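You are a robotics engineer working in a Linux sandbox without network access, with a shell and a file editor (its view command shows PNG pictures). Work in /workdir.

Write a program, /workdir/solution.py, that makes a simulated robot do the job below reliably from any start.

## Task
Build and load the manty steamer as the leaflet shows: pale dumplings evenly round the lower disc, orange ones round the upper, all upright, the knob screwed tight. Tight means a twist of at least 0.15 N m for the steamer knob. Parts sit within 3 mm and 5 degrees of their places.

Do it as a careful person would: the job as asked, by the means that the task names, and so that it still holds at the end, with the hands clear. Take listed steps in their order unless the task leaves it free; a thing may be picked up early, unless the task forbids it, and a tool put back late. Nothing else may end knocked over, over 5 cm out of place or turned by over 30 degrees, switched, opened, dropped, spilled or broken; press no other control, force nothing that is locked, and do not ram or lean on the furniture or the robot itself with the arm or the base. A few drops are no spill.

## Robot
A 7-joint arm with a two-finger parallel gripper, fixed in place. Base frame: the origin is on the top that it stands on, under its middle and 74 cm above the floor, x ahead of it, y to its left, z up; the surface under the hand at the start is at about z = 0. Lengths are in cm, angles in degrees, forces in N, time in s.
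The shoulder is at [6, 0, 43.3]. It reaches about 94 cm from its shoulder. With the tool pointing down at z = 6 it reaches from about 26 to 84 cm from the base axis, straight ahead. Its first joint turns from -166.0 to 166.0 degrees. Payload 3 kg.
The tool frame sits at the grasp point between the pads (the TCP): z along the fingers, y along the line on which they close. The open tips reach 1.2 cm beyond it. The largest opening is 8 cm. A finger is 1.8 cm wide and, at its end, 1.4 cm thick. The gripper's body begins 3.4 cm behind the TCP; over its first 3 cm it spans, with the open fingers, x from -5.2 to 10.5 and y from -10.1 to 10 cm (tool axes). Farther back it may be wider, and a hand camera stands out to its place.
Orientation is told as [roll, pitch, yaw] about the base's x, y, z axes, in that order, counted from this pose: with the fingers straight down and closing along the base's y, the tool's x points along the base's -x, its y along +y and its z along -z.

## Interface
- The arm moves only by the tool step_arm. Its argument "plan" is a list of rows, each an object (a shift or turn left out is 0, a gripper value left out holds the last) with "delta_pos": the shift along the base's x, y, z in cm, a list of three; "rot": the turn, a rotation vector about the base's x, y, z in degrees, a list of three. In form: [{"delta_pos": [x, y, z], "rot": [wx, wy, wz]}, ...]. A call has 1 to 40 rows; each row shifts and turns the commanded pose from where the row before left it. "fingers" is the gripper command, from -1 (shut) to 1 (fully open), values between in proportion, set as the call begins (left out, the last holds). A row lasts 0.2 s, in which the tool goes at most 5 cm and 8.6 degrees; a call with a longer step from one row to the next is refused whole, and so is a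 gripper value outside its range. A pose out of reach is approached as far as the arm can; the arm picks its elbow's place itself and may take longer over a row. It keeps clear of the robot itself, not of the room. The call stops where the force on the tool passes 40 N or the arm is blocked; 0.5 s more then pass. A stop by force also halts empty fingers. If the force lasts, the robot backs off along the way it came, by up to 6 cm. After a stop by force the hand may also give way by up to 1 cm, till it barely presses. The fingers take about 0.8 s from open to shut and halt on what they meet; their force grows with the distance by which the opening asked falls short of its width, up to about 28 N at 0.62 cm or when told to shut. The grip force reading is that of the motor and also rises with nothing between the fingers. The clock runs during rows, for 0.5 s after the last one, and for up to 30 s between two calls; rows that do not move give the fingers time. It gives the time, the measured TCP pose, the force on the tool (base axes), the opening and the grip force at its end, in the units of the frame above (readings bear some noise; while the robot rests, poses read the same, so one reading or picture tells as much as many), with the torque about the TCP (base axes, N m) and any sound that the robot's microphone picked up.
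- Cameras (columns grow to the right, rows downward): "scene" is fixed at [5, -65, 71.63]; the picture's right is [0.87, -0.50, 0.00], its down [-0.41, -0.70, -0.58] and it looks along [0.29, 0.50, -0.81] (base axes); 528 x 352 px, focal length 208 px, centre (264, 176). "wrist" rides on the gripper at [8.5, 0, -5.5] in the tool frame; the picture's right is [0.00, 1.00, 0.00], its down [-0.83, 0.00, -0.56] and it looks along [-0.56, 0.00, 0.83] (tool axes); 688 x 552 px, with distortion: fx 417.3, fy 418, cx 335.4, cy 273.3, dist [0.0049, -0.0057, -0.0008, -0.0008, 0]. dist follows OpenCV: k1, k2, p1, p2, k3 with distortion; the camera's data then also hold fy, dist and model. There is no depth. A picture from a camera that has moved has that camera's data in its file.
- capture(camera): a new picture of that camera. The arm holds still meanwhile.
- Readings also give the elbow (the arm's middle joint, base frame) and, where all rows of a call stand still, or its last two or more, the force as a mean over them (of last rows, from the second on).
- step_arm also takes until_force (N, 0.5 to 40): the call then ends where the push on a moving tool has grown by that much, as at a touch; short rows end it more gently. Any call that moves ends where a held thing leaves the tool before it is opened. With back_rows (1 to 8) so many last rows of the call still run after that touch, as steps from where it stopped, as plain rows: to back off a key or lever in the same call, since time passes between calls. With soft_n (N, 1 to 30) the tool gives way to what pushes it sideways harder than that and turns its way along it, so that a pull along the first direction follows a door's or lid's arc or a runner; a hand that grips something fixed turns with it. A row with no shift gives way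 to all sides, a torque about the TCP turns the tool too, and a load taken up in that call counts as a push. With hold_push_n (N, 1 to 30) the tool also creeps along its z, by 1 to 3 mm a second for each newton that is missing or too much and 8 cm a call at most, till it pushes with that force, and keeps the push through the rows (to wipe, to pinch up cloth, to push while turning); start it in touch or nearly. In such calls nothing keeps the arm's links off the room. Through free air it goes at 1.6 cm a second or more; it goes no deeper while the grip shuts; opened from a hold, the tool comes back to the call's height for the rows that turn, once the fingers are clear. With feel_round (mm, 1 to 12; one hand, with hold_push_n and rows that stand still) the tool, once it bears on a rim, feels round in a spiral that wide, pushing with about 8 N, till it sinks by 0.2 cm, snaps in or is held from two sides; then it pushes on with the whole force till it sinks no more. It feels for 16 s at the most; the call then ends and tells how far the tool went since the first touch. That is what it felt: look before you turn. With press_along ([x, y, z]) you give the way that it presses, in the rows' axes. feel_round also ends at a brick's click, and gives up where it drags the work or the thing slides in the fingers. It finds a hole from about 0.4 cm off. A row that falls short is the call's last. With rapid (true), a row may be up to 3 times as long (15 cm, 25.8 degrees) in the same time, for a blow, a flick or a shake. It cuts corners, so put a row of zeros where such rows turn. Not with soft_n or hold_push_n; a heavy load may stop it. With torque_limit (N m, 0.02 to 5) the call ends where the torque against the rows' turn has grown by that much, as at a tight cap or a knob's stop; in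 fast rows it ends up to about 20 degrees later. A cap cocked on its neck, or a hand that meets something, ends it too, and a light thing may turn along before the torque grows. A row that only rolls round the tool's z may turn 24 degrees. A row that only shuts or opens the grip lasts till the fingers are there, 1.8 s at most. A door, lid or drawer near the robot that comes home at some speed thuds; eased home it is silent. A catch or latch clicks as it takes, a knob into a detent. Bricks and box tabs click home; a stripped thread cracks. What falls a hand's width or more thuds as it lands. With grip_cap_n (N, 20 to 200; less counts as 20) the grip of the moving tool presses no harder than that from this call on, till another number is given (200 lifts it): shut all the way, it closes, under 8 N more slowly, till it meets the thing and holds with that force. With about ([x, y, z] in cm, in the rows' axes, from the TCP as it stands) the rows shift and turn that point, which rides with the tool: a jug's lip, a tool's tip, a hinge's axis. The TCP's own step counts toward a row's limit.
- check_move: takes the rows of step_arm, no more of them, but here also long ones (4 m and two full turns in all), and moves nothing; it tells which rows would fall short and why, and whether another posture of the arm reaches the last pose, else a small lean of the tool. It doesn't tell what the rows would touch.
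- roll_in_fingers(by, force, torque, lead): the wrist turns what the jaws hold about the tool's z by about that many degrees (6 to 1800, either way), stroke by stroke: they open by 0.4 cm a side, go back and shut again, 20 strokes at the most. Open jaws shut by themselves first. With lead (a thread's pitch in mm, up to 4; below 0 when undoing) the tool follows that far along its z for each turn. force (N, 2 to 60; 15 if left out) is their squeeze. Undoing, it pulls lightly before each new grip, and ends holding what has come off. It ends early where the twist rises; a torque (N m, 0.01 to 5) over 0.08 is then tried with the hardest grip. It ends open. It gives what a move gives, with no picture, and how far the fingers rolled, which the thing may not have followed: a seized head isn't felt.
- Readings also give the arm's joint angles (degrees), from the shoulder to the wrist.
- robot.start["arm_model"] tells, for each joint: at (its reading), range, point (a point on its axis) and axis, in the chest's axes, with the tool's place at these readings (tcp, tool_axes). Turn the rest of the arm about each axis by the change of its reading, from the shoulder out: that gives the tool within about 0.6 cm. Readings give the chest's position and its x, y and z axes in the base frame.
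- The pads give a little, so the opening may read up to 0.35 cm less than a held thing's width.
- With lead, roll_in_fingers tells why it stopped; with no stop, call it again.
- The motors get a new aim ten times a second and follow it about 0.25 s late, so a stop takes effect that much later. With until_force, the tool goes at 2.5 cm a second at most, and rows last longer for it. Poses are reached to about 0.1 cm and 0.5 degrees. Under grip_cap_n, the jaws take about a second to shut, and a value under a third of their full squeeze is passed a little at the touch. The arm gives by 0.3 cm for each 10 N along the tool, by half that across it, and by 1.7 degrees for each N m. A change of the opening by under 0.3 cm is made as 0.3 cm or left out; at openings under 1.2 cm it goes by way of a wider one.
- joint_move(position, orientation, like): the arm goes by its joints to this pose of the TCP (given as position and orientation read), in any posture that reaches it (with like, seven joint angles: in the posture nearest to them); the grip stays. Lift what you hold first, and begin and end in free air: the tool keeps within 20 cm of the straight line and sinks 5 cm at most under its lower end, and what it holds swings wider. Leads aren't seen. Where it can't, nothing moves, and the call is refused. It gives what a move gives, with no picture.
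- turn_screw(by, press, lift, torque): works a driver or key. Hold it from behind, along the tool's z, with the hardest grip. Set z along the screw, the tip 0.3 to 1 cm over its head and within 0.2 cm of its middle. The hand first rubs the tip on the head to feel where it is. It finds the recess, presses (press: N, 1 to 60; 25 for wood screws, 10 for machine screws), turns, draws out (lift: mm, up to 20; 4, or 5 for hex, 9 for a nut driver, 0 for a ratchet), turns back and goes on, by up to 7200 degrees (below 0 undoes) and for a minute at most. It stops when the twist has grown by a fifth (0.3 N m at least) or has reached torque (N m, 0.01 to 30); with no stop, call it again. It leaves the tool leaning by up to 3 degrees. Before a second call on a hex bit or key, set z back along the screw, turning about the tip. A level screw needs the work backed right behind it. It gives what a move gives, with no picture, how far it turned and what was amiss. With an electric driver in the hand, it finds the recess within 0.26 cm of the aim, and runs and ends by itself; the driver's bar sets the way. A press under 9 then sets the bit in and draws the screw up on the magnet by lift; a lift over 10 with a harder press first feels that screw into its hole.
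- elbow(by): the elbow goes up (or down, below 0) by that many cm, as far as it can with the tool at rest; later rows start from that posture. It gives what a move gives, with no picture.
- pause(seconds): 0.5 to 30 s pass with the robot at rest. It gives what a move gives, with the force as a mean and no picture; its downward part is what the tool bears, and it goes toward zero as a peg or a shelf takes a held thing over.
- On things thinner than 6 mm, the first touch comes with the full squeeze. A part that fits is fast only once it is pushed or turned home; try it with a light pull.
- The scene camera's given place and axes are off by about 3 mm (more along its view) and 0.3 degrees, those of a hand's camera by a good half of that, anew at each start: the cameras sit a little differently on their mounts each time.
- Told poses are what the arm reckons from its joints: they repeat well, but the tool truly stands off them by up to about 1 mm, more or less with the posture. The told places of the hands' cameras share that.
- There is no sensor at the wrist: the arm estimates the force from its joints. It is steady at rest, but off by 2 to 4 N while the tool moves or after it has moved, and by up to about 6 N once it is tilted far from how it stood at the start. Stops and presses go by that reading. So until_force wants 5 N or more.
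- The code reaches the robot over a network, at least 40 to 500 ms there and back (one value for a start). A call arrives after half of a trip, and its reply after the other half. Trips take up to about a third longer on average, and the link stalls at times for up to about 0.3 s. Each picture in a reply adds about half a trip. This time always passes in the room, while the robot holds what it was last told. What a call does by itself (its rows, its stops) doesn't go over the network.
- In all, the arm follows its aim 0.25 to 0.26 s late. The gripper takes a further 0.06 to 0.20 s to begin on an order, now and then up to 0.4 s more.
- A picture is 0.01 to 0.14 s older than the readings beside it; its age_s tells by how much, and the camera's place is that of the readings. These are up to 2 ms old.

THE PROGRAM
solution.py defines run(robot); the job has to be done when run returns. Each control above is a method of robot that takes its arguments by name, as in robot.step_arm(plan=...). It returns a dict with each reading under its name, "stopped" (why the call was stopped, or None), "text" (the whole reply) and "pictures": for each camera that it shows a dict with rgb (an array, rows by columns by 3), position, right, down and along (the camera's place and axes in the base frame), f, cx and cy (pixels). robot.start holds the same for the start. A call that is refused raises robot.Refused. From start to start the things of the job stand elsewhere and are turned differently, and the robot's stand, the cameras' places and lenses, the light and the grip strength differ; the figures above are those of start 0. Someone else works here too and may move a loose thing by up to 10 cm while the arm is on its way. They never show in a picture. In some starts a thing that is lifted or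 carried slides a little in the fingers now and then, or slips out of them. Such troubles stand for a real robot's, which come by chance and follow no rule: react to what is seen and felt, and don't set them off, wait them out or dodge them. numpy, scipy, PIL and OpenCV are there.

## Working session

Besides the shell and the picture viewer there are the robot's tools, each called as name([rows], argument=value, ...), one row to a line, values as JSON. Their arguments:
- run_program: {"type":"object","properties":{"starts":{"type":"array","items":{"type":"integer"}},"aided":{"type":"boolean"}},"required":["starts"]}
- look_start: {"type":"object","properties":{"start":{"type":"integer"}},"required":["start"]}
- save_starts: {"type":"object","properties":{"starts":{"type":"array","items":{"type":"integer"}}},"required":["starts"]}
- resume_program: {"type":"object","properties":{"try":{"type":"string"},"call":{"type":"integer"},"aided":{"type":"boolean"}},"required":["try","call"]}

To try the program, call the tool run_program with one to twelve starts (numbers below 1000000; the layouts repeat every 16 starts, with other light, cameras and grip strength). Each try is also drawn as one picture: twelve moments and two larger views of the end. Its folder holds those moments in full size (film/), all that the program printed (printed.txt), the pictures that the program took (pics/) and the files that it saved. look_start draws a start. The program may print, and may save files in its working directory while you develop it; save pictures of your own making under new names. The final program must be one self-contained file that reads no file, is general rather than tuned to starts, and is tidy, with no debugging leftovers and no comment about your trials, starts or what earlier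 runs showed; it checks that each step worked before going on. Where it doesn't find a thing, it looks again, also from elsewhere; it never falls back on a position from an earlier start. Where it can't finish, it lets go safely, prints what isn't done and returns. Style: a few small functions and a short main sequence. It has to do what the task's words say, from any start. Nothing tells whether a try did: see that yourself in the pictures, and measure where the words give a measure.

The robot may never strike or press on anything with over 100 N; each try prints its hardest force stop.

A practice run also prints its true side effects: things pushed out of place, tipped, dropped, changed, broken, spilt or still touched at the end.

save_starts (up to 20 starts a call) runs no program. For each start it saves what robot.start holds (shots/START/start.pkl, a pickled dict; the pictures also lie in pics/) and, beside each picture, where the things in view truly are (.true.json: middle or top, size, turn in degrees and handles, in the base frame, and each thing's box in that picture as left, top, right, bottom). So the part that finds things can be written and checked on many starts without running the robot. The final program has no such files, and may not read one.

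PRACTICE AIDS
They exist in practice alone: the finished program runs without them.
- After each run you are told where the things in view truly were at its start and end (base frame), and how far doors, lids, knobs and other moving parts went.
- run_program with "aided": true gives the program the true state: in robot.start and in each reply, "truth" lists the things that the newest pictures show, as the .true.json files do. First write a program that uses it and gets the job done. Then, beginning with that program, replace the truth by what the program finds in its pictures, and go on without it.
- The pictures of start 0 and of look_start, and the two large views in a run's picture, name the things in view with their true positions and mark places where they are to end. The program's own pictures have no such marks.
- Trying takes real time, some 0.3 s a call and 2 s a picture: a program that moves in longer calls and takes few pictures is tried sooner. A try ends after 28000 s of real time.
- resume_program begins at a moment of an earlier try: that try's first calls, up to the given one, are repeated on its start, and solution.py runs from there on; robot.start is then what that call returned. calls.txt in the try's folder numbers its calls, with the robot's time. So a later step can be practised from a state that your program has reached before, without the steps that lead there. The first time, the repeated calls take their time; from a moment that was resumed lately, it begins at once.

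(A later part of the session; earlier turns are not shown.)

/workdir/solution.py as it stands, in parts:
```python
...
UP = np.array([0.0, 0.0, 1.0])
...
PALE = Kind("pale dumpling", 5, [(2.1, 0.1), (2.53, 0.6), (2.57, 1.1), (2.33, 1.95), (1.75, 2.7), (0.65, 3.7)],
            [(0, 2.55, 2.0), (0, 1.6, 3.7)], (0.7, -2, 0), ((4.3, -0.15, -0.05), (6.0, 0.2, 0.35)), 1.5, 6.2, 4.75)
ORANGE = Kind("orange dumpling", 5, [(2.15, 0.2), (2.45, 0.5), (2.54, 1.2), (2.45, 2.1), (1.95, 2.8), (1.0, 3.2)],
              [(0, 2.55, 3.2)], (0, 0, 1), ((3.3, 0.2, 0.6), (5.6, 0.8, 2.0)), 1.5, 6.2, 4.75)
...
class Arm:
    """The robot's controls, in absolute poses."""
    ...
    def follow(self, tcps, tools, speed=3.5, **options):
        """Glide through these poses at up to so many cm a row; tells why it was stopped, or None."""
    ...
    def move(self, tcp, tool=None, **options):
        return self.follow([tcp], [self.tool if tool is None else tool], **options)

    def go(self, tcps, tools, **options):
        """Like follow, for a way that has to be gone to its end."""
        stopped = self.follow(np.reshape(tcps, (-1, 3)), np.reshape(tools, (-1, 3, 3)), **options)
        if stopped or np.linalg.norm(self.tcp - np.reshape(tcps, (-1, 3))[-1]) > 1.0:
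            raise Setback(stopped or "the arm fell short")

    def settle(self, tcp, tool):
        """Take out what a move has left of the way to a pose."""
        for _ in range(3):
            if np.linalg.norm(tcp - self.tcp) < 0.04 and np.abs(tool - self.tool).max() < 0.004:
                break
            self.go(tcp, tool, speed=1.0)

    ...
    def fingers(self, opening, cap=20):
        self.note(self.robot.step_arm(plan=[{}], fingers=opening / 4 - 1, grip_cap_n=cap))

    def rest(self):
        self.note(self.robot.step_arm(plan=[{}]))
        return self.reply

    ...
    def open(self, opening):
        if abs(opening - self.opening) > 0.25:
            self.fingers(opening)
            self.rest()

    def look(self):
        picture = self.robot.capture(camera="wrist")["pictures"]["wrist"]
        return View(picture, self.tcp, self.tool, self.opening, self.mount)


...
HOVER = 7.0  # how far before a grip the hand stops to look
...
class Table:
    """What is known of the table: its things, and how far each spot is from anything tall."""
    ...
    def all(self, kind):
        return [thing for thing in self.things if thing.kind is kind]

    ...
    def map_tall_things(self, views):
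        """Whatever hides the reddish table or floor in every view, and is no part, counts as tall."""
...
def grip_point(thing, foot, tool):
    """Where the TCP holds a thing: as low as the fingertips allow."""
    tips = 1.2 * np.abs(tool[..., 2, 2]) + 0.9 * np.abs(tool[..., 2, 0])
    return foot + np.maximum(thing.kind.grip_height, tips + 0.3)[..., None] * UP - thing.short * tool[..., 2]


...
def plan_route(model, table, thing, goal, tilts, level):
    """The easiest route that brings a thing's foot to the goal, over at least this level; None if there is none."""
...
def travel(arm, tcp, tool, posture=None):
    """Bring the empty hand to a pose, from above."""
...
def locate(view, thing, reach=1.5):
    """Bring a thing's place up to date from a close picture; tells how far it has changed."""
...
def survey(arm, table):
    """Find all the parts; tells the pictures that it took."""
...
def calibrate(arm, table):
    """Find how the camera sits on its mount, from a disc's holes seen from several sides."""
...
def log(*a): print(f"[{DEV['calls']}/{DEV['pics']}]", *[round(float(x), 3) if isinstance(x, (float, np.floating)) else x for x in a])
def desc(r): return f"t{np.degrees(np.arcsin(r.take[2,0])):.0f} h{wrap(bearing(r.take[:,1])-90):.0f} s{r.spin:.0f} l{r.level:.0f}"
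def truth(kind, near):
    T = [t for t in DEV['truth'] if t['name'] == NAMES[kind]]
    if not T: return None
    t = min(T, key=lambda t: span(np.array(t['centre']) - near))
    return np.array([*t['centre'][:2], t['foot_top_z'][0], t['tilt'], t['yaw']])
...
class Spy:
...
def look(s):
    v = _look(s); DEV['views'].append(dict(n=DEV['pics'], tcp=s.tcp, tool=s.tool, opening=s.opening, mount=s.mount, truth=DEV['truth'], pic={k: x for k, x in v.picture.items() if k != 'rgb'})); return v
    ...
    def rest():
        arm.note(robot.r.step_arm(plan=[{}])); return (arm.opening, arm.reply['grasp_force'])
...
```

```bash
cd /workdir && for k in A B C D E F G; do echo "== $k"; for s in 2 6 7 13; do grep -h "TRY $k" runs/023_start$s/printed.txt | sed "s/^/$s /" | cut -c1-130; done; done; grep -h "EXC\|Setback" -A3 runs/023_start*/printed.txt | head -30
```

```text
== A
2 [66/20] TRY A pale 0 (4.7, 1.3) (4.67, 1.0) (4.67, 0.7) (4.67, 0.8)
2 [82/22] TRY A pale 0 (4.67, 1.3) (4.67, 1.1) (4.67, 1.0) (4.67, 1.4)
2 [92/23] TRY A pale 0 (4.78, 2.0) (4.75, 0.6) (4.75, 0.7) (4.75, 1.5)
2 [111/26] TRY A oran 1 (4.78, 3.2) (4.7, 1.7) (4.7, 1.8) (4.7, 1.2)
2 [145/31] TRY A oran 1 (4.24, 9.5)
2 [158/33] TRY A oran 0 (4.78, 1.7) (4.75, 0.8) (4.75, 1.0) (4.75, 0.9)
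2 [168/34] TRY A oran 0 (4.81, 1.5) (4.75, 0.8) (4.75, 0.6) (4.75, 0.4)
6 [51/17] TRY A pale 0 (4.77, 1.9) (4.74, 0.5) (4.74, 0.8) (4.74, 1.1)
6 [61/18] TRY A pale 0 (4.62, 1.2) (4.62, 0.9) (4.62, 1.0) (4.62, 1.1)
6 [68/19] TRY A pale 0 (4.66, 1.3) (4.66, 1.3) (4.66, 1.6) (4.66, 1.1)
6 [76/20] TRY A pale 0 (4.66, 1.1) (4.66, 1.7) (4.66, 1.6) (4.66, 1.1)
6 [86/21] TRY A pale 0 (4.66, 1.7) (4.62, 1.6) (4.62, 0.8) (4.62, 1.5)
6 [108/24] TRY A oran 0 (4.66, 0.9) (4.66, 1.2) (4.66, 1.3) (4.66, 1.1)
7 [67/20] TRY A pale 0 (4.77, 1.1) (4.74, 0.5) (4.74, 0.6) (4.74, 0.4)
7 [81/22] TRY A pale 0 (4.77, 1.4) (4.74, 1.0) (4.74, 1.2) (4.74, 1.4)
13 [58/19] TRY A pale 0 (4.68, 1.3) (4.68, 1.0) (4.68, 0.8) (4.68, 1.2)
13 [65/20] TRY A pale 0 (4.64, 1.5) (4.64, 1.9) (4.64, 1.4) (4.64, 2.3)
13 [75/21] TRY A pale 0 (4.72, 1.6) (4.72, 1.4) (4.72, 1.6) (4.72, 1.2)
13 [85/22] TRY A pale 0 (4.75, 1.2) (4.75, 1.0) (4.75, 1.3) (4.75, 1.3)
13 [96/24] TRY A pale 0 (4.75, 0.7) (4.75, 1.0) (4.75, 0.5) (4.75, 0.9)
13 [106/25] TRY A oran 0 (4.75, 1.4) (4.75, 1.2) (4.75, 1.1) (4.75, 0.9)
13 [121/27] TRY A oran 0 (4.68, 1.8) (4.68, 1.6) (4.68, 2.0) (4.68, 1.6)
13 [131/28] TRY A oran 0 (4.72, 1.2) (4.72, 1.0) (4.72, 1.1) (4.72, 1.3)
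== B
2 [60/19] TRY B pale 1 (4.48, 12.9)
2 [76/21] TRY B pale 1 (4.19, 9.0)
2 [92/23] TRY B pale 0 (4.78, 2.0) (4.75, 1.2) (4.75, 0.8) (4.75, 0.9)
2 [106/25] TRY B oran 0 (4.83, 2.4) (4.81, 1.0) (4.81, 0.8) (4.81, 1.4)
2 [133/29] TRY B oran 1 (4.67, 16.5)
2 [158/33] TRY B oran 0 (4.83, 1.5) (4.75, 0.4) (4.75, 1.2) (4.75, 1.4)
2 [168/34] TRY B oran 0 (4.83, 1.3) (4.78, 1.4) (4.78, 1.1) (4.78, 0.5)
6 [51/17] TRY B pale 1 (4.62, 1.9) (4.59, 1.5) (4.59, 1.0) (4.59, 1.7)
6 [61/18] TRY B pale 0 (4.66, 1.6) (4.62, 0.9) (4.62, 1.1) (4.62, 0.3)
6 [68/19] TRY B pale 0 (4.62, 2.0) (4.62, 1.6) (4.62, 1.0) (4.62, 1.3)
6 [76/20] TRY B pale 0 (4.7, 1.6) (4.7, 1.3) (4.7, 1.3) (4.7, 1.1)
6 [86/21] TRY B pale 1 (4.03, 10.4)
6 [102/23] TRY B oran 1 (4.59, 2.2) (4.59, 1.7) (4.59, 1.4) (4.59, 2.1)
7 [57/18] TRY B pale 1 (4.51, 3.1) (4.81, 0.6) (4.77, 0.9) (4.77, 0.8)
7 [81/22] TRY B pale 0 (4.81, 1.6) (4.77, 1.3) (4.77, 1.4) (4.77, 1.3)
13 [55/18] TRY B pale 1 (4.46, 2.7) (4.79, 0.3) (4.79, 0.1) (4.79, 0.2)
13 [65/20] TRY B pale 0 (4.79, 1.7) (4.79, 1.1) (4.79, 1.6) (4.79, 0.9)
13 [75/21] TRY B pale 0 (4.79, 1.6) (4.79, 1.1) (4.79, 0.3) (4.79, 0.8)
13 [85/22] TRY B pale 0 (4.75, 0.7) (4.75, 1.0) (4.75, 1.2) (4.75, 1.1)
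13 [96/24] TRY B pale 0 (4.79, 1.6) (4.79, 0.6) (4.79, 0.4) (4.79, 0.5)
13 [106/25] TRY B oran 0 (4.61, 1.9) (4.61, 1.4) (4.61, 1.6) (4.61, 1.8)
13 [116/26] TRY B oran 1 (4.1, 11.6)
13 [131/28] TRY B oran 0 (4.61, 1.7) (4.61, 2.0) (4.61, 1.8) (4.61, 1.6)
== C
2 [54/18] TRY C pale 0 (5.4, 0.1) (5.1, 0.1) (4.72, 1.3) (4.72, 1.0) (4.72, 1.6) (4.72, 1.3)
2 [82/22] TRY C pale 0 (5.37, 0.0) (5.08, 0.1) (4.7, 1.3) (4.67, 0.4) (4.67, 0.7) (4.67, 0.7)
2 [92/23] TRY C pale 1 (5.37, 0.1) (5.08, 0.2) (4.19, 7.8)
2 [100/24] TRY C oran 1 (5.37, 0.1) (5.1, 1.0) (4.29, 9.9)
2 [151/32] TRY C oran 1 (5.37, 0.1) (5.1, 0.5) (4.32, 0.1)
2 [158/33] TRY C oran 0 (5.43, 0.1) (5.13, 0.0) (4.75, 0.5) (4.75, 0.8) (4.75, 0.5) (4.75, 0.5)
2 [168/34] TRY C oran 0 (5.43, 0.0) (5.13, 0.0) (4.78, 1.7) (4.75, 0.9) (4.75, 1.1) (4.75, 1.0)
6 [51/17] TRY C pale 0 (5.44, 0.1) (5.03, 0.0) (4.77, 0.8) (4.77, 0.8) (4.77, 0.7) (4.77, 0.5)
6 [61/18] TRY C pale 0 (5.4, 0.1) (5.11, 0.0) (4.74, 0.6) (4.74, 1.5) (4.74, 0.4) (4.74, 0.8)
6 [68/19] TRY C pale 0 (5.44, 0.1) (5.03, 0.1) (4.66, 1.0) (4.66, 1.6) (4.66, 1.5) (4.66, 1.0)
6 [76/20] TRY C pale 0 (5.4, 0.1) (5.11, 0.2) (4.74, 0.8) (4.74, 1.0) (4.74, 0.7) (4.74, 0.7)
6 [86/21] TRY C pale 0 (5.44, 0.0) (5.03, 0.0) (4.77, 0.4) (4.77, 0.4) (4.77, 0.7) (4.77, 0.8)
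6 [108/24] TRY C oran 0 (5.37, 0.0) (5.07, 0.1) (4.62, 2.5) (4.62, 1.8) (4.62, 2.3) (4.62, 1.5)
7 [63/19] TRY C pale 1 (5.4, 0.1) (5.11, 0.2) (4.55, 3.2) (4.62, 20.8)
7 [81/22] TRY C pale 0 (5.51, 0.1) (5.03, 0.7) (4.81, 1.2) (4.77, 1.4) (4.77, 1.0) (4.77, 0.6)
13 [51/17] TRY C pale 1 (5.4, 0.0) (5.11, 0.0) (4.36, 2.8)
13 [65/20] TRY C pale 0 (5.44, 0.0) (5.11, 0.1) (4.72, 1.5) (4.72, 0.9) (4.72, 1.6) (4.72, 1.3)
13 [75/21] TRY C pale 0 (5.4, 0.0) (5.11, 0.2) (4.64, 1.3) (4.64, 1.4) (4.64, 2.0) (4.64, 1.8)
13 [85/22] TRY C pale 0 (5.36, 0.1) (5.08, 0.6) (4.72, 1.0) (4.72, 1.2) (4.72, 0.7) (4.72, 1.5)
13 [93/23] TRY C pale 1 (5.36, 0.0) (5.08, 0.1) (4.5, 2.5) (4.75, 1.2) (4.75, 1.2) (4.75, 0.8)
13 [106/25] TRY C oran 0 (5.36, 0.1) (5.04, 0.0) (4.79, 0.8) (4.79, 0.7) (4.79, 1.0) (4.79, 1.3)
13 [121/27] TRY C oran 0 (5.4, 0.1) (5.11, 0.6) (4.68, 2.3) (4.64, 1.8) (4.64, 1.5) (4.64, 2.0)
13 [135/29] TRY C oran 0 (5.36, 0.0) (5.08, 0.0) (4.75, 1.9) (4.75, 1.4) (4.75, 1.7) (4.75, 1.2)
== D
2 [54/18] TRY D pale 0 (5.18, 0.0) (4.83, 0.6) (4.83, 0.8) (4.83, 0.8) (4.83, 0.4)
2 [76/21] TRY D pale 0 (5.16, 0.0) (4.81, 0.4) (4.81, 0.2) (4.81, 0.1) (4.81, 0.2)
2 [92/23] TRY D pale 0 (5.18, 0.1) (4.78, 1.2) (4.81, 1.7) (4.81, 0.7) (4.81, 0.9)
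2 [123/28] TRY D oran 0 (5.1, 0.0) (4.81, 1.6) (4.81, 1.5) (4.81, 1.1) (4.81, 1.8)
2 [139/30] TRY D oran 0 (5.18, 0.0) (4.81, 1.9) (4.78, 1.2) (4.78, 1.5) (4.78, 0.3)
2 [158/33] TRY D oran 0 (5.16, 0.0) (4.81, 1.2) (4.78, 0.8) (4.78, 0.4) (4.78, 0.8)
2 [168/34] TRY D oran 0 (5.18, 0.1) (4.83, 0.6) (4.81, 0.6) (4.81, 0.0) (4.81, 0.7)
6 [51/17] TRY D pale 0 (5.07, 0.0) (4.7, 1.7) (4.7, 0.9) (4.7, 0.9) (4.7, 1.0)
6 [61/18] TRY D pale 0 (5.14, 0.1) (4.66, 1.1) (4.66, 1.1) (4.66, 1.0) (4.66, 1.3)
6 [68/19] TRY D pale 0 (5.14, 0.0) (4.7, 1.2) (4.7, 0.9) (4.7, 1.0) (4.7, 1.3)
6 [76/20] TRY D pale 0 (5.18, 0.1) (4.81, 0.9) (4.81, 0.5) (4.81, 0.9) (4.81, 0.8)
6 [92/22] TRY D pale 0 (5.11, 0.1) (4.74, 0.0) (4.77, 0.4) (4.77, 0.2) (4.77, 0.0)
6 [108/24] TRY D oran 0 (5.07, 0.1) (4.74, 1.3) (4.74, 1.1) (4.74, 0.4) (4.74, 1.5)
7 [67/20] TRY D pale 0 (5.14, 0.1) (4.7, 1.1) (4.66, 1.0) (4.66, 0.7) (4.66, 0.9)
7 [81/22] TRY D pale 0 (5.14, 0.2) (4.77, 1.0) (4.77, 1.3) (4.77, 1.2) (4.77, 1.1)
13 [55/18] TRY D pale 0 (5.15, 0.0) (4.75, 1.3) (4.75, 0.6) (4.75, 0.9) (4.75, 1.2)
13 [65/20] TRY D pale 0 (5.18, 0.0) (4.79, 1.0) (4.79, 1.0) (4.79, 1.2) (4.79, 0.8)
13 [75/21] TRY D pale 0 (5.11, 0.1) (4.72, 1.5) (4.72, 1.3) (4.72, 1.6) (4.72, 1.3)
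13 [85/22] TRY D pale 0 (5.15, 0.1) (4.79, 1.0) (4.79, 0.9) (4.79, 1.3) (4.79, 1.3)
13 [96/24] TRY D pale 0 (5.15, 0.1) (4.79, 0.7) (4.79, 0.8) (4.79, 0.5) (4.79, 1.3)
13 [106/25] TRY D oran 0 (5.18, 0.0) (4.82, 1.3) (4.82, 0.9) (4.82, 0.5) (4.82, 0.7)
13 [121/27] TRY D oran 0 (5.18, 0.0) (4.79, 0.8) (4.79, 0.6) (4.79, 1.1) (4.79, 1.5)
13 [131/28] TRY D oran 1 (5.11, 0.1) (4.54, 3.1) (4.82, 0.6) (4.82, 0.7) (4.82, 0.4)
== E
2 [54/18] TRY E pale 1 (4.32, 8.0)
2 [82/22] TRY E pale 1 (4.89, 0.1) (4.43, 10.4)
2 [92/23] TRY E pale 0 (4.89, 0.7) (4.89, 0.6) (4.89, 0.5) (4.89, 0.3)
2 [117/27] TRY E oran 1 (4.35, 8.5)
2 [139/30] TRY E oran 1 (4.35, 7.8)
2 [158/33] TRY E oran 0 (4.86, 1.0) (4.86, 1.1) (4.86, 0.7) (4.86, 0.1)
2 [168/34] TRY E oran 0 (4.89, 0.7) (4.89, 0.5) (4.89, 1.1) (4.89, 0.9)
6 [51/17] TRY E pale 0 (4.7, 1.9) (5.0, 0.0) (5.03, 0.0) (5.03, 0.0)
6 [61/18] TRY E pale 0 (5.03, 0.0) (5.03, 0.0) (5.03, 0.2) (5.03, 0.0)
6 [68/19] TRY E pale 0 (5.03, 0.1) (5.03, 0.1) (5.03, 0.1) (5.03, 0.0)
6 [76/20] TRY E pale 0 (4.77, 0.9) (4.77, 1.2) (4.77, 1.0) (4.77, 0.9)
6 [86/21] TRY E pale 0 (4.88, 1.6) (4.85, 0.6) (4.85, 0.8) (4.85, 0.8)
6 [108/24] TRY E oran 0 (4.77, 1.5) (4.77, 1.7) (4.77, 1.2) (4.77, 1.5)
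7 [71/21] TRY E pale 0 (4.85, 0.5) (4.85, 0.7) (4.85, 0.6) (4.85, 0.7)
7 [81/22] TRY E pale 0 (4.92, 1.1) (4.92, 0.4) (4.92, 0.0) (4.92, 1.0)
13 [55/18] TRY E pale 0 (4.86, 0.7) (4.86, 0.2) (4.86, 0.0) (4.86, 0.5)
13 [65/20] TRY E pale 0 (4.75, 1.5) (4.75, 1.0) (4.75, 1.3) (4.75, 1.1)
13 [75/21] TRY E pale 0 (4.93, 1.6) (4.9, 0.6) (4.9, 0.9) (4.9, 0.8)
13 [85/22] TRY E pale 0 (4.79, 1.9) (4.75, 1.3) (4.75, 1.3) (4.75, 0.9)
13 [96/24] TRY E pale 0 (4.86, 0.6) (4.86, 0.0) (4.86, 0.5) (4.86, 0.5)
13 [106/25] TRY E oran 0 (4.79, 2.2) (4.72, 1.1) (4.72, 0.9) (4.72, 1.6)
13 [121/27] TRY E oran 0 (4.82, 2.7) (4.75, 1.3) (4.75, 1.0) (4.75, 1.7)
13 [135/29] TRY E oran 0 (4.86, 1.8) (4.86, 1.0) (4.86, 0.9) (4.86, 0.5)
== F
2 [54/18] TRY F pale 0 (4.78, 0.7) (4.78, 0.9) (4.78, 0.6) (4.78, 0.7)
2 [82/22] TRY F pale 0 (4.7, 0.5) (4.67, 1.0) (4.67, 0.8) (4.67, 0.9)
2 [92/23] TRY F pale 0 (4.75, 0.5) (4.75, 1.0) (4.75, 1.4) (4.75, 1.0)
2 [100/24] TRY F oran 0 (4.78, 1.8) (4.78, 1.0) (4.78, 1.4) (4.78, 0.8)
2 [139/30] TRY F oran 0 (4.75, 0.8) (4.78, 1.2) (4.78, 1.1) (4.78, 1.1)
2 [158/33] TRY F oran 0 (4.72, 1.1) (4.7, 1.2) (4.7, 1.1) (4.7, 1.2)
2 [168/34] TRY F oran 0 (4.78, 0.5) (4.78, 0.5) (4.78, 0.3) (4.78, 0.8)
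6 [51/17] TRY F pale 0 (4.62, 1.4) (4.62, 1.3) (4.62, 1.1) (4.62, 1.3)
6 [61/18] TRY F pale 0 (4.62, 1.9) (4.62, 0.9) (4.62, 0.8) (4.62, 1.1)
6 [68/19] TRY F pale 0 (4.62, 1.4) (4.62, 1.2) (4.62, 1.2) (4.62, 1.0)
6 [76/20] TRY F pale 0 (4.66, 1.4) (4.66, 1.4) (4.66, 1.2) (4.66, 1.6)
6 [86/21] TRY F pale 0 (4.66, 1.0) (4.66, 1.1) (4.66, 1.1) (4.66, 1.3)
6 [108/24] TRY F oran 0 (4.74, 1.1) (4.74, 0.6) (4.74, 0.8) (4.74, 1.3)
7 [67/20] TRY F pale 1 (4.51, 1.3) (4.81, 0.7) (4.74, 0.5) (4.74, 0.8)
7 [81/22] TRY F pale 0 (4.77, 0.5) (4.77, 1.5) (4.77, 1.0) (4.77, 0.7)
13 [58/19] TRY F pale 0 (4.64, 1.1) (4.64, 1.2) (4.64, 1.4) (4.64, 1.1)
13 [65/20] TRY F pale 0 (4.72, 1.3) (4.72, 1.5) (4.72, 1.5) (4.72, 1.6)
13 [75/21] TRY F pale 0 (4.75, 1.1) (4.75, 1.1) (4.75, 0.9) (4.75, 0.9)
13 [85/22] TRY F pale 0 (4.64, 1.7) (4.64, 1.6) (4.64, 1.1) (4.64, 1.4)
13 [96/24] TRY F pale 0 (4.64, 1.5) (4.61, 2.0) (4.61, 1.3) (4.61, 0.9)
13 [106/25] TRY F oran 0 (4.75, 0.6) (4.75, 1.0) (4.75, 0.9) (4.75, 0.6)
13 [116/26] TRY F oran 0 (4.68, 2.3) (4.68, 1.6) (4.68, 1.1) (4.68, 1.7)
13 [135/29] TRY F oran 0 (4.79, 2.0) (4.79, 1.1) (4.79, 1.2) (4.79, 0.4)
== G
2 [54/18] TRY G pale 0 (5.37, 0.2) (5.08, 0.0) (4.7, 1.3) (4.67, 1.5) (4.67, 1.9) (4.67, 0.7)
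2 [76/21] TRY G pale 0 (5.4, 0.0) (5.1, 0.1) (4.7, 0.8) (4.67, 1.3) (4.67, 1.0) (4.67, 1.2)
2 [92/23] TRY G pale 0 (5.37, 0.0) (5.1, 0.7) (4.67, 2.1) (4.67, 1.5) (4.67, 1.2) (4.67, 1.7)
2 [106/25] TRY G oran 1 (5.4, 0.1) (5.1, 0.1) (4.24, 9.4)
2 [133/29] TRY G oran 0 (5.4, 0.1) (5.1, 0.1) (4.75, 0.8) (4.78, 0.5) (4.78, 0.5) (4.78, 1.1)
2 [158/33] TRY G oran 0 (5.37, 0.1) (5.05, 0.1) (4.72, 1.4) (4.7, 0.6) (4.7, 0.9) (4.7, 1.3)
2 [168/34] TRY G oran 0 (5.4, 0.1) (5.1, 0.0) (4.72, 0.8) (4.72, 1.1) (4.72, 1.0) (4.72, 1.2)
6 [51/17] TRY G pale 0 (5.4, 0.1) (5.11, 0.1) (4.62, 1.6) (4.62, 1.4) (4.62, 1.0) (4.62, 1.5)
6 [61/18] TRY G pale 0 (5.44, 0.1) (5.03, 0.1) (4.74, 0.6) (4.77, 0.4) (4.74, 0.6) (4.77, 1.2)
6 [68/19] TRY G pale 0 (5.44, 0.0) (5.03, 0.1) (4.74, 1.2) (4.74, 1.2) (4.74, 1.1) (4.74, 0.6)
6 [76/20] TRY G pale 0 (5.37, 0.0) (5.07, 0.3) (4.62, 1.8) (4.62, 1.9) (4.62, 1.4) (4.62, 1.5)
6 [86/21] TRY G pale 0 (5.37, 0.1) (5.03, 0.2) (4.62, 1.8) (4.62, 1.8) (4.62, 1.2) (4.62, 1.6)
6 [108/24] TRY G oran 0 (5.37, 0.1) (5.07, 0.1) (4.7, 2.0) (4.7, 1.9) (4.7, 2.1) (4.7, 1.1)
7 [71/21] TRY G pale 0 (5.37, 0.0) (5.07, 0.0) (4.77, 0.6) (4.77, 0.7) (4.77, 0.8) (4.77, 0.9)
7 [81/22] TRY G pale 0 (5.37, 0.0) (5.11, 0.2) (4.77, 1.9) (4.74, 1.3) (4.74, 1.4) (4.74, 1.0)
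13 [55/18] TRY G pale 0 (5.44, 0.1) (5.11, 0.1) (4.75, 0.2) (4.75, 0.4) (4.75, 0.4) (4.75, 0.9)
13 [65/20] TRY G pale 0 (5.44, 0.0) (5.04, 0.4) (4.68, 1.8) (4.68, 1.4) (4.68, 1.3) (4.68, 1.8)
13 [75/21] TRY G pale 0 (5.36, 0.1) (5.08, 0.5) (4.72, 1.4) (4.72, 0.8) (4.72, 1.3) (4.72, 1.2)
13 [85/22] TRY G pale 0 (5.44, 0.1) (5.04, 0.7) (4.68, 1.1) (4.68, 1.3) (4.68, 1.4) (4.68, 1.4)
13 [96/24] TRY G pale 0 (5.44, 0.1) (5.11, 0.1) (4.75, 1.1) (4.75, 0.8) (4.75, 1.2) (4.75, 0.5)
13 [106/25] TRY G oran 0 (5.44, 0.1) (5.04, 0.0) (4.68, 1.4) (4.68, 1.4) (4.68, 2.0) (4.68, 1.1)
13 [121/27] TRY G oran 0 (5.36, 0.0) (5.08, 0.5) (4.72, 1.7) (4.72, 1.5) (4.72, 1.3) (4.72, 1.2)
13 [131/28] TRY G oran 0 (5.4, 0.1) (5.11, 0.1) (4.68, 1.3) (4.68, 1.7) (4.68, 1.2) (4.68, 1.7)
[115/25] EXC Traceback (most recent call last):
  File "solution.py", line 1099, in run
    try: _run(Spy(robot))
         ~~~~^^^^^^^^^^^^
--
    raise Setback(stopped or "the arm fell short")
<run_path>.Setback: the arm fell short



--
[88/23] EXC Traceback (most recent call last):
  File "solution.py", line 1099, in run
    try: _run(Spy(robot))
         ~~~~^^^^^^^^^^^^
--
    raise Setback(stopped or "the arm fell short")
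<run_path>.Setback: the arm fell short
```

```bash
cd /workdir && cat > exp3.py <<'EOF'
def setup(robot):
    arm, table = Arm(robot), Table()
    views = survey(arm, table); table.map_tall_things(views); calibrate(arm, table)
    return arm, table
def _run(robot):
    arm, table = setup(robot)
    def rd(): return (arm.opening, arm.reply['grasp_force'], arm.reply['contact_force'][2])
    n = 0
    for thing in table.all(PALE) + table.all(ORANGE):
        n += 1
        for tilts in ((0, 20, 37, 51)[n % 4],), (-20, -10, 0, 10, 20, 30, 40):
            route = plan_route(arm.model, table, thing, thing.at + [.1, 0, 0], tilts, 5)
            if route: break
        if route is None: continue
        tool = route.take
        try:
            travel(arm, grip_point(thing, thing.at, tool) - HOVER * tool[:, 2], tool, route.posture)
            for w in (4.75, 4.55):
                arm.open(6.2)
                locate(arm.look(), thing); t0 = truth(thing.kind, thing.at)
                arm.fingers(w); arm.rest()
                grip = grip_point(thing, thing.at, tool)
                arm.go(grip + 2.5 * UP, tool, speed=2); arm.rest(); r = [rd()]
                arm.go(grip, tool, speed=0.5); r.append(rd()); arm.settle(grip, tool); arm.rest(); r.append(rd())
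                arm.look(); t1 = truth(thing.kind, thing.at)
                arm.follow([grip + 3 * UP], [tool], speed=1); r.append(rd()); arm.rest(); r.append(rd())
                arm.look(); t2 = truth(thing.kind, thing.at)
                arm.follow([grip], [tool], speed=1); arm.open(6.2)
                log('TRY', w, thing.kind.name[:4], desc(route)[:4], *r, '\n      ', t1 - t0, t2 - t0)
                arm.go(arm.tcp - HOVER * tool[:, 2], tool)
        except Setback as e:
            log('SETBACK', e); arm.open(6.2); arm.move(arm.tcp + 8 * UP)
EOF
cat src/[a-z]_*.py exp3.py > solution.py
```

```text
(no output)
```

run_program(starts=[2,6], aided=true)

```text
start 2: the program ran to its end; ended at 369 s after 254 calls; force stops 0; side effects: mt meat broken; mt meat broken; mt meat broken; mt pumpkin broken; mt pumpkin broken; mt pumpkin broken; picture: runs/024_start2/film.png
truly, at the start (base frame, cm): steamer stand middle [52.9, 26.9, 7.4], turned 31.0 degrees; steamer disc middle [24.0, 28.4, 2.8], turned 19.0 degrees; meat dumpling middle [18.1, -0.1, 3.1], turned -2.0 degrees; meat dumpling middle [26.7, -0.6, 3.1], turned 48.0 degrees; meat dumpling middle [35.4, -0.7, 3.1], turned 98.0 degrees; meat dumpling middle [22.7, 6.8, 3.1], turned 148.0 degrees; meat dumpling middle [31.4, 6.4, 3.1], turned -162.0 degrees; steamer disc middle [77.0, 37.2, 2.8], turned 2.0 degrees; pumpkin dumpling middle [73.8, 3.0, 2.8], turned 21.0 degrees; pumpkin dumpling middle [81.9, 5.9, 2.8], turned 71.0 degrees; pumpkin dumpling middle [89.9, 9.2, 2.8], turned 121.0 degrees; pumpkin dumpling middle [75.3, 11.2, 2.8], turned 171.0 degrees; pumpkin dumpling middle [83.5, 14.2, 2.8], turned -139.0 degrees; steamer knob middle [48.5, 7.3, 1.9], turned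 -30.0 degrees; meat dumpling board middle [26.9, 3.0, 0.6], turned -2.0 degrees; pumpkin dumpling board middle [80.6, 9.2, 0.6], turned 21.0 degrees
truly, at the end (base frame, cm): steamer stand middle [52.9, 26.9, 7.4], turned 31.0 degrees; steamer disc middle [24.0, 28.4, 2.8], turned 19.0 degrees; meat dumpling middle [18.2, -0.1, 3.1], turned -2.0 degrees; meat dumpling middle [24.1, -0.1, 3.1], turned 43.0 degrees; meat dumpling middle [35.5, -0.5, 2.7], turned 91.0 degrees; meat dumpling middle [22.5, 7.0, 3.0], turned 142.0 degrees; meat dumpling middle [31.4, 6.5, 2.9], turned -158.0 degrees; steamer disc middle [77.0, 37.2, 2.8], turned 2.0 degrees; pumpkin dumpling middle [73.9, 3.0, 2.4], turned 23.0 degrees; pumpkin dumpling middle [82.0, 5.9, 2.5], turned 70.0 degrees; pumpkin dumpling middle [90.0, 9.2, 2.8], turned 121.0 degrees; pumpkin dumpling middle [75.1, 11.3, 2.2], turned 169.0 degrees; pumpkin dumpling middle [83.7, 14.2, 2.4], turned -139.0 degrees; steamer knob middle [48.5, 7.3, 1.9], turned -30.0 degrees; pumpkin dumpling board middle [80.7, 9.3, 0.6], turned 21.0 degrees

start 6: the program ran to its end; ended at 389 s after 237 calls; force stops 2, the hardest at 41 N; side effects: mt meat broken; mt meat broken; mt meat broken; mt meat broken; mt meat broken; mt pumpkin broken; picture: runs/024_start6/film.png
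truly, at the start (base frame, cm): steamer stand middle [56.6, -18.9, 7.4], turned -59.0 degrees; steamer disc middle [38.9, 0.0, 2.8], turned -74.0 degrees; meat dumpling middle [20.2, -18.1, 3.1], turned -49.0 degrees; meat dumpling middle [25.6, -24.8, 3.1], turned 1.0 degrees; meat dumpling middle [31.5, -31.2, 3.1], turned 51.0 degrees; meat dumpling middle [28.4, -16.8, 3.1], turned 101.0 degrees; meat dumpling middle [34.0, -23.4, 3.1], turned 151.0 degrees; steamer disc middle [81.2, -32.5, 2.8], turned -49.0 degrees; pumpkin dumpling middle [57.2, -42.8, 2.8], turned -59.0 degrees; pumpkin dumpling middle [61.5, -50.2, 2.8], turned -9.0 degrees; pumpkin dumpling middle [66.3, -57.5, 2.8], turned 41.0 degrees; pumpkin dumpling middle [65.5, -42.8, 2.8], turned 91.0 degrees; pumpkin dumpling middle [69.9, -50.2, 2.8], turned 141.0 degrees; steamer knob middle [47.9, -36.2, 1.9], turned -64.0 degrees; steamer leaflet middle [76.7, 2.8, 13.3], turned -45.0 degrees; meat dumpling board middle [28.4, -22.4, 0.6], turned -49.0 degrees
truly, at the end (base frame, cm): steamer stand middle [56.6, -18.9, 7.4], turned -59.0 degrees; meat dumpling middle [19.9, -18.2, 2.9], turned -49.0 degrees; meat dumpling middle [25.6, -24.7, 2.6], turned 0.0 degrees; meat dumpling middle [31.3, -31.3, 2.7], turned 45.0 degrees; meat dumpling middle [28.4, -17.1, 2.6], turned 97.0 degrees; meat dumpling middle [34.2, -23.8, 2.6], turned 153.0 degrees; steamer disc middle [81.2, -32.5, 2.8], turned -49.0 degrees; pumpkin dumpling middle [61.7, -50.4, 2.5], turned -9.0 degrees; pumpkin dumpling middle [66.3, -57.8, 2.6], turned 45.0 degrees; pumpkin dumpling middle [65.6, -42.8, 2.4], turned 92.0 degrees; pumpkin dumpling middle [70.1, -50.4, 2.6], turned 141.0 degrees; steamer knob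 middle [47.9, -36.2, 1.9], turned -64.0 degrees; pumpkin dumpling board middle [64.6, -48.4, 0.6], turned -59.0 degrees
```

```bash
cd /workdir && for s in 2 6; do grep -v "^$\|seen\|found" runs/024_start$s/printed.txt | cut -c1-170; done
```

```text
[39/16] calib [ 0.35  0.05 -0.31 -0.01 -0.2   0.05  0.13  0.11] 0.01
[59/19] TRY 4.75 pale t20  (4.81, 0.0, 1.0) (4.78, 0.6, 0.7) (4.78, 0.3, -1.0) (4.78, 0.7, -0.7) (4.78, 0.1, -1.4) 
       [0.1 0.  0.  0.  4. ] [0.1 0.  3.1 0.  4. ]
[77/22] TRY 4.55 pale t20  (4.59, 0.2, 0.8) (4.56, 1.6, 1.4) (4.56, 1.4, -0.2) (4.56, 1.6, -1.3) (4.56, 1.4, -1.2) 
       [-0.1  0.2 -0.1  0.   1. ] [-0.1  0.   2.8  1.   1. ]
[98/25] TRY 4.75 pale t37  (4.75, 0.1, -0.2) (4.81, 1.4, 1.3) (4.78, 0.8, 0.8) (4.78, 0.8, -0.2) (4.78, 0.5, -0.2) 
       [ 0.   0.   0.1  0.  -5. ] [ 0.  0.  3.  0. -6.]
[116/28] TRY 4.55 pale t37  (4.59, 0.1, 0.3) (4.62, 1.8, 21.0) (4.59, 1.1, -0.2) (4.59, 1.4, -0.9) (4.59, 1.5, -0.9) 
       [ 0.1  0.2 -0.2  0.  -2. ] [ 0.1  0.2  2.9  0.  -1. ]
[137/31] TRY 4.75 pale t30  (4.78, 0.1, -0.6) (4.7, 0.4, 0.5) (4.7, 0.6, -1.4) (4.7, 1.0, -2.0) (4.7, 1.4, -1.9) 
       [-0.1  0.2  0.   0.  -4. ] [ 0.   0.1  2.9  0.  -4. ]
[155/34] TRY 4.55 pale t30  (4.59, 0.0, -0.1) (4.59, 0.0, -0.2) (4.62, 1.4, 0.4) (4.62, 1.1, -1.3) (4.62, 1.4, -1.3) 
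       [-0.2  0.2 -0.1  0.  -1. ] [-0.1  0.1  2.9  0.  -1. ]
[160/35] SETBACK the pale dumpling is not where it was
[181/38] TRY 4.75 oran t37  (4.7, 0.1, -1.0) (4.7, 0.0, 16.0) (4.64, 0.1, 39.4) (4.72, 0.0, 0.9) (4.72, 0.6, 1.2) 
       [ 0.2  0.1 -0.9  2.  -1. ] [-0.8 -0.5 -0.7  0.  -1. ]
[199/41] TRY 4.55 oran t37  (4.54, 0.1, -0.1) (4.56, 0.4, 11.8) (4.59, 0.8, 36.6) (4.54, 0.1, -0.8) (4.54, 0.1, -0.9) 
       [ 0.   0.1 -0.2  1.   0. ] [-0.8 -0.2  0.   0.   0. ]
[209/42] SETBACK the arm fell short
[221/43] SETBACK the arm fell short
[244/46] TRY 4.75 oran t37  (4.75, 0.0, 0.9) (4.81, 0.6, 2.2) (4.81, 0.6, 2.1) (4.81, 1.5, 0.6) (4.81, 0.9, 0.5) 
       [0.  0.1 0.1 0.  2. ] [0.  0.1 3.  1.  1. ]
[251/47] SETBACK the arm fell short
[40/16] calib [-0.04 -0.01 -0.06 -0.04  0.12 -0.26  0.04  0.06] 0.011
[61/19] TRY 4.75 pale t20  (4.88, 0.0, -1.0) (4.66, 0.9, 0.0) (4.66, 0.6, -1.8) (4.66, 1.0, -3.5) (4.66, 1.3, -3.5) 
       [-0.1  0.   0.   0.  -3. ] [-0.1  0.   3.   0.  -3. ]
[69/20]       > step_arm stopped in row 4: the force on the tool passed its limit at 40 N (the readings are from after the stop); the commanded pose is now the measured o
[69/20] SETBACK stopped in row 4: the force on the tool passed its limit at 40 N (the readings are from after the stop); the commanded pose is now the measured one
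[70/20]       > step_arm None ['stops so far: 1, the hardest at 40 N']
[71/20]       > step_arm None ['stops so far: 1, the hardest at 40 N']
[72/20]       > step_arm None ['stops so far: 1, the hardest at 40 N']
[73/20]       > step_arm None ['stops so far: 1, the hardest at 40 N']
[74/20]       > joint_move None ['stops so far: 1, the hardest at 40 N']
[75/20]       > step_arm None ['stops so far: 1, the hardest at 40 N']
[77/21]       > step_arm None ['stops so far: 1, the hardest at 40 N']
[78/21]       > step_arm None ['stops so far: 1, the hardest at 40 N']
[79/21]       > step_arm None ['stops so far: 1, the hardest at 40 N']
[80/21]       > step_arm None ['stops so far: 1, the hardest at 40 N']
[81/21]       > step_arm None ['stops so far: 1, the hardest at 40 N']
[82/21]       > step_arm None ['stops so far: 1, the hardest at 40 N']
[83/21]       > step_arm None ['stops so far: 1, the hardest at 40 N']
[84/21]       > step_arm None ['stops so far: 1, the hardest at 40 N']
[85/21]       > step_arm None ['stops so far: 1, the hardest at 40 N']
[87/22]       > step_arm None ['stops so far: 1, the hardest at 40 N']
[88/22]       > step_arm None ['stops so far: 1, the hardest at 40 N']
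[90/23]       > step_arm None ['stops so far: 1, the hardest at 40 N']
[91/23]       > step_arm None ['stops so far: 1, the hardest at 40 N']
[92/23]       > step_arm None ['stops so far: 1, the hardest at 40 N']
[92/23] TRY 4.75 pale t37  (4.74, 0.0, -0.6) (4.77, 1.7, 0.6) (4.74, 0.2, -1.9) (4.74, 0.7, -1.6) (4.74, 0.8, -1.7) 
       [ 0.1 -0.1  0.1  0.  -4. ] [-0.1 -0.1  3.   0.  -4. ]
[93/23]       > step_arm None ['stops so far: 1, the hardest at 40 N']
[95/24]       > step_arm None ['stops so far: 1, the hardest at 40 N']
[96/24]       > step_arm None ['stops so far: 1, the hardest at 40 N']
[97/24]       > step_arm None ['stops so far: 1, the hardest at 40 N']
[98/24]       > step_arm None ['stops so far: 1, the hardest at 40 N']
[99/24]       > step_arm None ['stops so far: 1, the hardest at 40 N']
[100/24]       > step_arm None ['stops so far: 1, the hardest at 40 N']
[101/24]       > step_arm None ['stops so far: 1, the hardest at 40 N']
[102/24]       > step_arm None ['stops so far: 1, the hardest at 40 N']
[103/24]       > step_arm None ['stops so far: 1, the hardest at 40 N']
[105/25]       > step_arm None ['stops so far: 1, the hardest at 40 N']
[106/25]       > step_arm None ['stops so far: 1, the hardest at 40 N']
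[108/26]       > step_arm None ['stops so far: 1, the hardest at 40 N']
[109/26]       > step_arm None ['stops so far: 1, the hardest at 40 N']
[110/26]       > step_arm None ['stops so far: 1, the hardest at 40 N']
[110/26] TRY 4.55 pale t37  (4.55, 0.1, -3.2) (4.62, 3.1, 15.9) (4.48, 1.7, -2.2) (4.48, 2.4, -1.0) (4.48, 1.8, -1.0) 
       [-0.3  0.1  0.   0.  -1. ] [-0.2  0.   3.   0.  -1. ]
[111/26]       > step_arm None ['stops so far: 1, the hardest at 40 N']
[112/26]       > step_arm None ['stops so far: 1, the hardest at 40 N']
[113/26]       > joint_move None ['stops so far: 1, the hardest at 40 N']
[114/26]       > step_arm None ['stops so far: 1, the hardest at 40 N']
[116/27]       > step_arm None ['stops so far: 1, the hardest at 40 N']
[117/27]       > step_arm None ['stops so far: 1, the hardest at 40 N']
[118/27]       > step_arm None ['stops so far: 1, the hardest at 40 N']
[119/27]       > step_arm None ['stops so far: 1, the hardest at 40 N']
[120/27]       > step_arm None ['stops so far: 1, the hardest at 40 N']
[121/27]       > step_arm None ['stops so far: 1, the hardest at 40 N']
[122/27]       > step_arm None ['stops so far: 1, the hardest at 40 N']
[123/27]       > step_arm None ['stops so far: 1, the hardest at 40 N']
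[124/27]       > step_arm None ['stops so far: 1, the hardest at 40 N']
[126/28]       > step_arm None ['stops so far: 1, the hardest at 40 N']
[127/28]       > step_arm None ['stops so far: 1, the hardest at 40 N']
[129/29]       > step_arm None ['stops so far: 1, the hardest at 40 N']
[130/29]       > step_arm None ['stops so far: 1, the hardest at 40 N']
[131/29]       > step_arm None ['stops so far: 1, the hardest at 40 N']
[131/29] TRY 4.75 pale t51  (4.74, 0.0, -1.8) (4.77, 1.7, 0.9) (4.74, 0.6, -3.4) (4.74, 0.6, -3.5) (4.74, 1.0, -3.4) 
       [ 0.1 -0.1  0.1  1.   3. ] [ 0.1 -0.1  3.1  1.   3. ]
[132/29]       > step_arm None ['stops so far: 1, the hardest at 40 N']
[134/30]       > step_arm None ['stops so far: 1, the hardest at 40 N']
[135/30]       > step_arm None ['stops so far: 1, the hardest at 40 N']
[136/30]       > step_arm None ['stops so far: 1, the hardest at 40 N']
[137/30]       > step_arm None ['stops so far: 1, the hardest at 40 N']
[138/30]       > step_arm None ['stops so far: 1, the hardest at 40 N']
[139/30]       > step_arm None ['stops so far: 1, the hardest at 40 N']
[140/30]       > step_arm None ['stops so far: 1, the hardest at 40 N']
[141/30]       > step_arm None ['stops so far: 1, the hardest at 40 N']
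[142/30]       > step_arm None ['stops so far: 1, the hardest at 40 N']
[144/31]       > step_arm None ['stops so far: 1, the hardest at 40 N']
[145/31]       > step_arm None ['stops so far: 1, the hardest at 40 N']
[147/32]       > step_arm None ['stops so far: 1, the hardest at 40 N']
[148/32]       > step_arm None ['stops so far: 1, the hardest at 40 N']
[149/32]       > step_arm None ['stops so far: 1, the hardest at 40 N']
[149/32] TRY 4.55 pale t51  (4.7, 0.1, 0.5) (4.48, 1.9, 24.0) (4.48, 1.5, -1.2) (4.48, 2.2, -1.3) (4.48, 2.1, -1.3) 
       [-0.2 -0.1 -0.6  4.   0. ] [ 0.1 -0.2  2.6  4.   0. ]
[150/32]       > step_arm None ['stops so far: 1, the hardest at 40 N']
[151/32]       > step_arm None ['stops so far: 1, the hardest at 40 N']
[152/32]       > joint_move None ['stops so far: 1, the hardest at 40 N']
[153/32]       > step_arm None ['stops so far: 1, the hardest at 40 N']
[155/33]       > step_arm None ['stops so far: 1, the hardest at 40 N']
[156/33]       > step_arm None ['stops so far: 1, the hardest at 40 N']
[157/33]       > step_arm None ['stops so far: 1, the hardest at 40 N']
[158/33]       > step_arm None ['stops so far: 1, the hardest at 40 N']
[159/33]       > step_arm None ['stops so far: 1, the hardest at 40 N']
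[160/33]       > step_arm None ['stops so far: 1, the hardest at 40 N']
[161/33]       > step_arm stopped in row 3: the force on the tool passed its limit at 41 N (the readings are from after the stop); the commanded pose is now the measured 
[161/33] SETBACK stopped in row 3: the force on the tool passed its limit at 41 N (the readings are from after the stop); the commanded pose is now the measured one
[162/33]       > step_arm None ['stops so far: 2, the hardest at 41 N']
[163/33]       > step_arm None ['stops so far: 2, the hardest at 41 N']
[164/33]       > step_arm None ['stops so far: 2, the hardest at 41 N']
[165/33]       > step_arm None ['stops so far: 2, the hardest at 41 N']
[166/33]       > joint_move None ['stops so far: 2, the hardest at 41 N']
[167/33]       > step_arm None ['stops so far: 2, the hardest at 41 N']
[169/34]       > step_arm None ['stops so far: 2, the hardest at 41 N']
[170/34]       > step_arm None ['stops so far: 2, the hardest at 41 N']
[171/34]       > step_arm None ['stops so far: 2, the hardest at 41 N']
[172/34]       > step_arm None ['stops so far: 2, the hardest at 41 N']
[173/34]       > step_arm None ['stops so far: 2, the hardest at 41 N']
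[174/34]       > step_arm stopped in row 3: the held thing left the tool; the commanded pose is now the measured one ['stops so far: 2, the hardest at 41 N']
[174/34] SETBACK stopped in row 3: the held thing left the tool; the commanded pose is now the measured one
[175/34]       > step_arm None ['stops so far: 2, the hardest at 41 N']
[176/34]       > step_arm None ['stops so far: 2, the hardest at 41 N']
[177/34]       > step_arm None ['stops so far: 2, the hardest at 41 N']
[178/34]       > step_arm None ['stops so far: 2, the hardest at 41 N']
[179/34]       > joint_move None ['stops so far: 2, the hardest at 41 N']
[180/34]       > step_arm None ['stops so far: 2, the hardest at 41 N']
[182/35]       > step_arm None ['stops so far: 2, the hardest at 41 N']
[183/35]       > step_arm None ['stops so far: 2, the hardest at 41 N']
[184/35]       > step_arm None ['stops so far: 2, the hardest at 41 N']
[185/35]       > step_arm None ['stops so far: 2, the hardest at 41 N']
[186/35]       > step_arm None ['stops so far: 2, the hardest at 41 N']
[186/35] SETBACK the arm fell short
[187/35]       > step_arm None ['stops so far: 2, the hardest at 41 N']
[188/35]       > step_arm None ['stops so far: 2, the hardest at 41 N']
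[189/35]       > step_arm None ['stops so far: 2, the hardest at 41 N']
[190/35]       > step_arm None ['stops so far: 2, the hardest at 41 N']
[191/35]       > joint_move None ['stops so far: 2, the hardest at 41 N']
[192/35]       > step_arm None ['stops so far: 2, the hardest at 41 N']
[194/36]       > step_arm None ['stops so far: 2, the hardest at 41 N']
[195/36]       > step_arm None ['stops so far: 2, the hardest at 41 N']
[196/36]       > step_arm None ['stops so far: 2, the hardest at 41 N']
[197/36]       > step_arm None ['stops so far: 2, the hardest at 41 N']
[198/36]       > step_arm None ['stops so far: 2, the hardest at 41 N']
[198/36] SETBACK the arm fell short
[199/36]       > step_arm None ['stops so far: 2, the hardest at 41 N']
[200/36]       > step_arm None ['stops so far: 2, the hardest at 41 N']
[201/36]       > step_arm None ['stops so far: 2, the hardest at 41 N']
[202/36]       > step_arm None ['stops so far: 2, the hardest at 41 N']
[203/36]       > joint_move None ['stops so far: 2, the hardest at 41 N']
[204/36]       > step_arm None ['stops so far: 2, the hardest at 41 N']
[206/37]       > step_arm None ['stops so far: 2, the hardest at 41 N']
[207/37]       > step_arm None ['stops so far: 2, the hardest at 41 N']
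[208/37]       > step_arm None ['stops so far: 2, the hardest at 41 N']
[209/37]       > step_arm None ['stops so far: 2, the hardest at 41 N']
[210/37]       > step_arm None ['stops so far: 2, the hardest at 41 N']
[210/37] SETBACK the arm fell short
[211/37]       > step_arm None ['stops so far: 2, the hardest at 41 N']
[212/37]       > step_arm None ['stops so far: 2, the hardest at 41 N']
[213/37]       > step_arm None ['stops so far: 2, the hardest at 41 N']
[214/37]       > step_arm None ['stops so far: 2, the hardest at 41 N']
[215/37]       > joint_move None ['stops so far: 2, the hardest at 41 N']
[216/37]       > step_arm None ['stops so far: 2, the hardest at 41 N']
[218/38]       > step_arm None ['stops so far: 2, the hardest at 41 N']
[219/38]       > step_arm None ['stops so far: 2, the hardest at 41 N']
[220/38]       > step_arm None ['stops so far: 2, the hardest at 41 N']
[221/38]       > step_arm None ['stops so far: 2, the hardest at 41 N']
[222/38]       > step_arm None ['stops so far: 2, the hardest at 41 N']
[222/38] SETBACK the arm fell short
[223/38]       > step_arm None ['stops so far: 2, the hardest at 41 N']
[224/38]       > step_arm None ['stops so far: 2, the hardest at 41 N']
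[225/38]       > step_arm None ['stops so far: 2, the hardest at 41 N']
[226/38]       > step_arm None ['stops so far: 2, the hardest at 41 N']
[227/38]       > joint_move None ['stops so far: 2, the hardest at 41 N']
[228/38]       > step_arm None ['stops so far: 2, the hardest at 41 N']
[230/39]       > step_arm None ['stops so far: 2, the hardest at 41 N']
[231/39]       > step_arm None ['stops so far: 2, the hardest at 41 N']
[232/39]       > step_arm None ['stops so far: 2, the hardest at 41 N']
[233/39]       > step_arm None ['stops so far: 2, the hardest at 41 N']
[234/39]       > step_arm None ['stops so far: 2, the hardest at 41 N']
[234/39] SETBACK the arm fell short
[235/39]       > step_arm None ['stops so far: 2, the hardest at 41 N']
[236/39]       > step_arm None ['stops so far: 2, the hardest at 41 N']
[237/39]       > step_arm None ['stops so far: 2, the hardest at 41 N']
```

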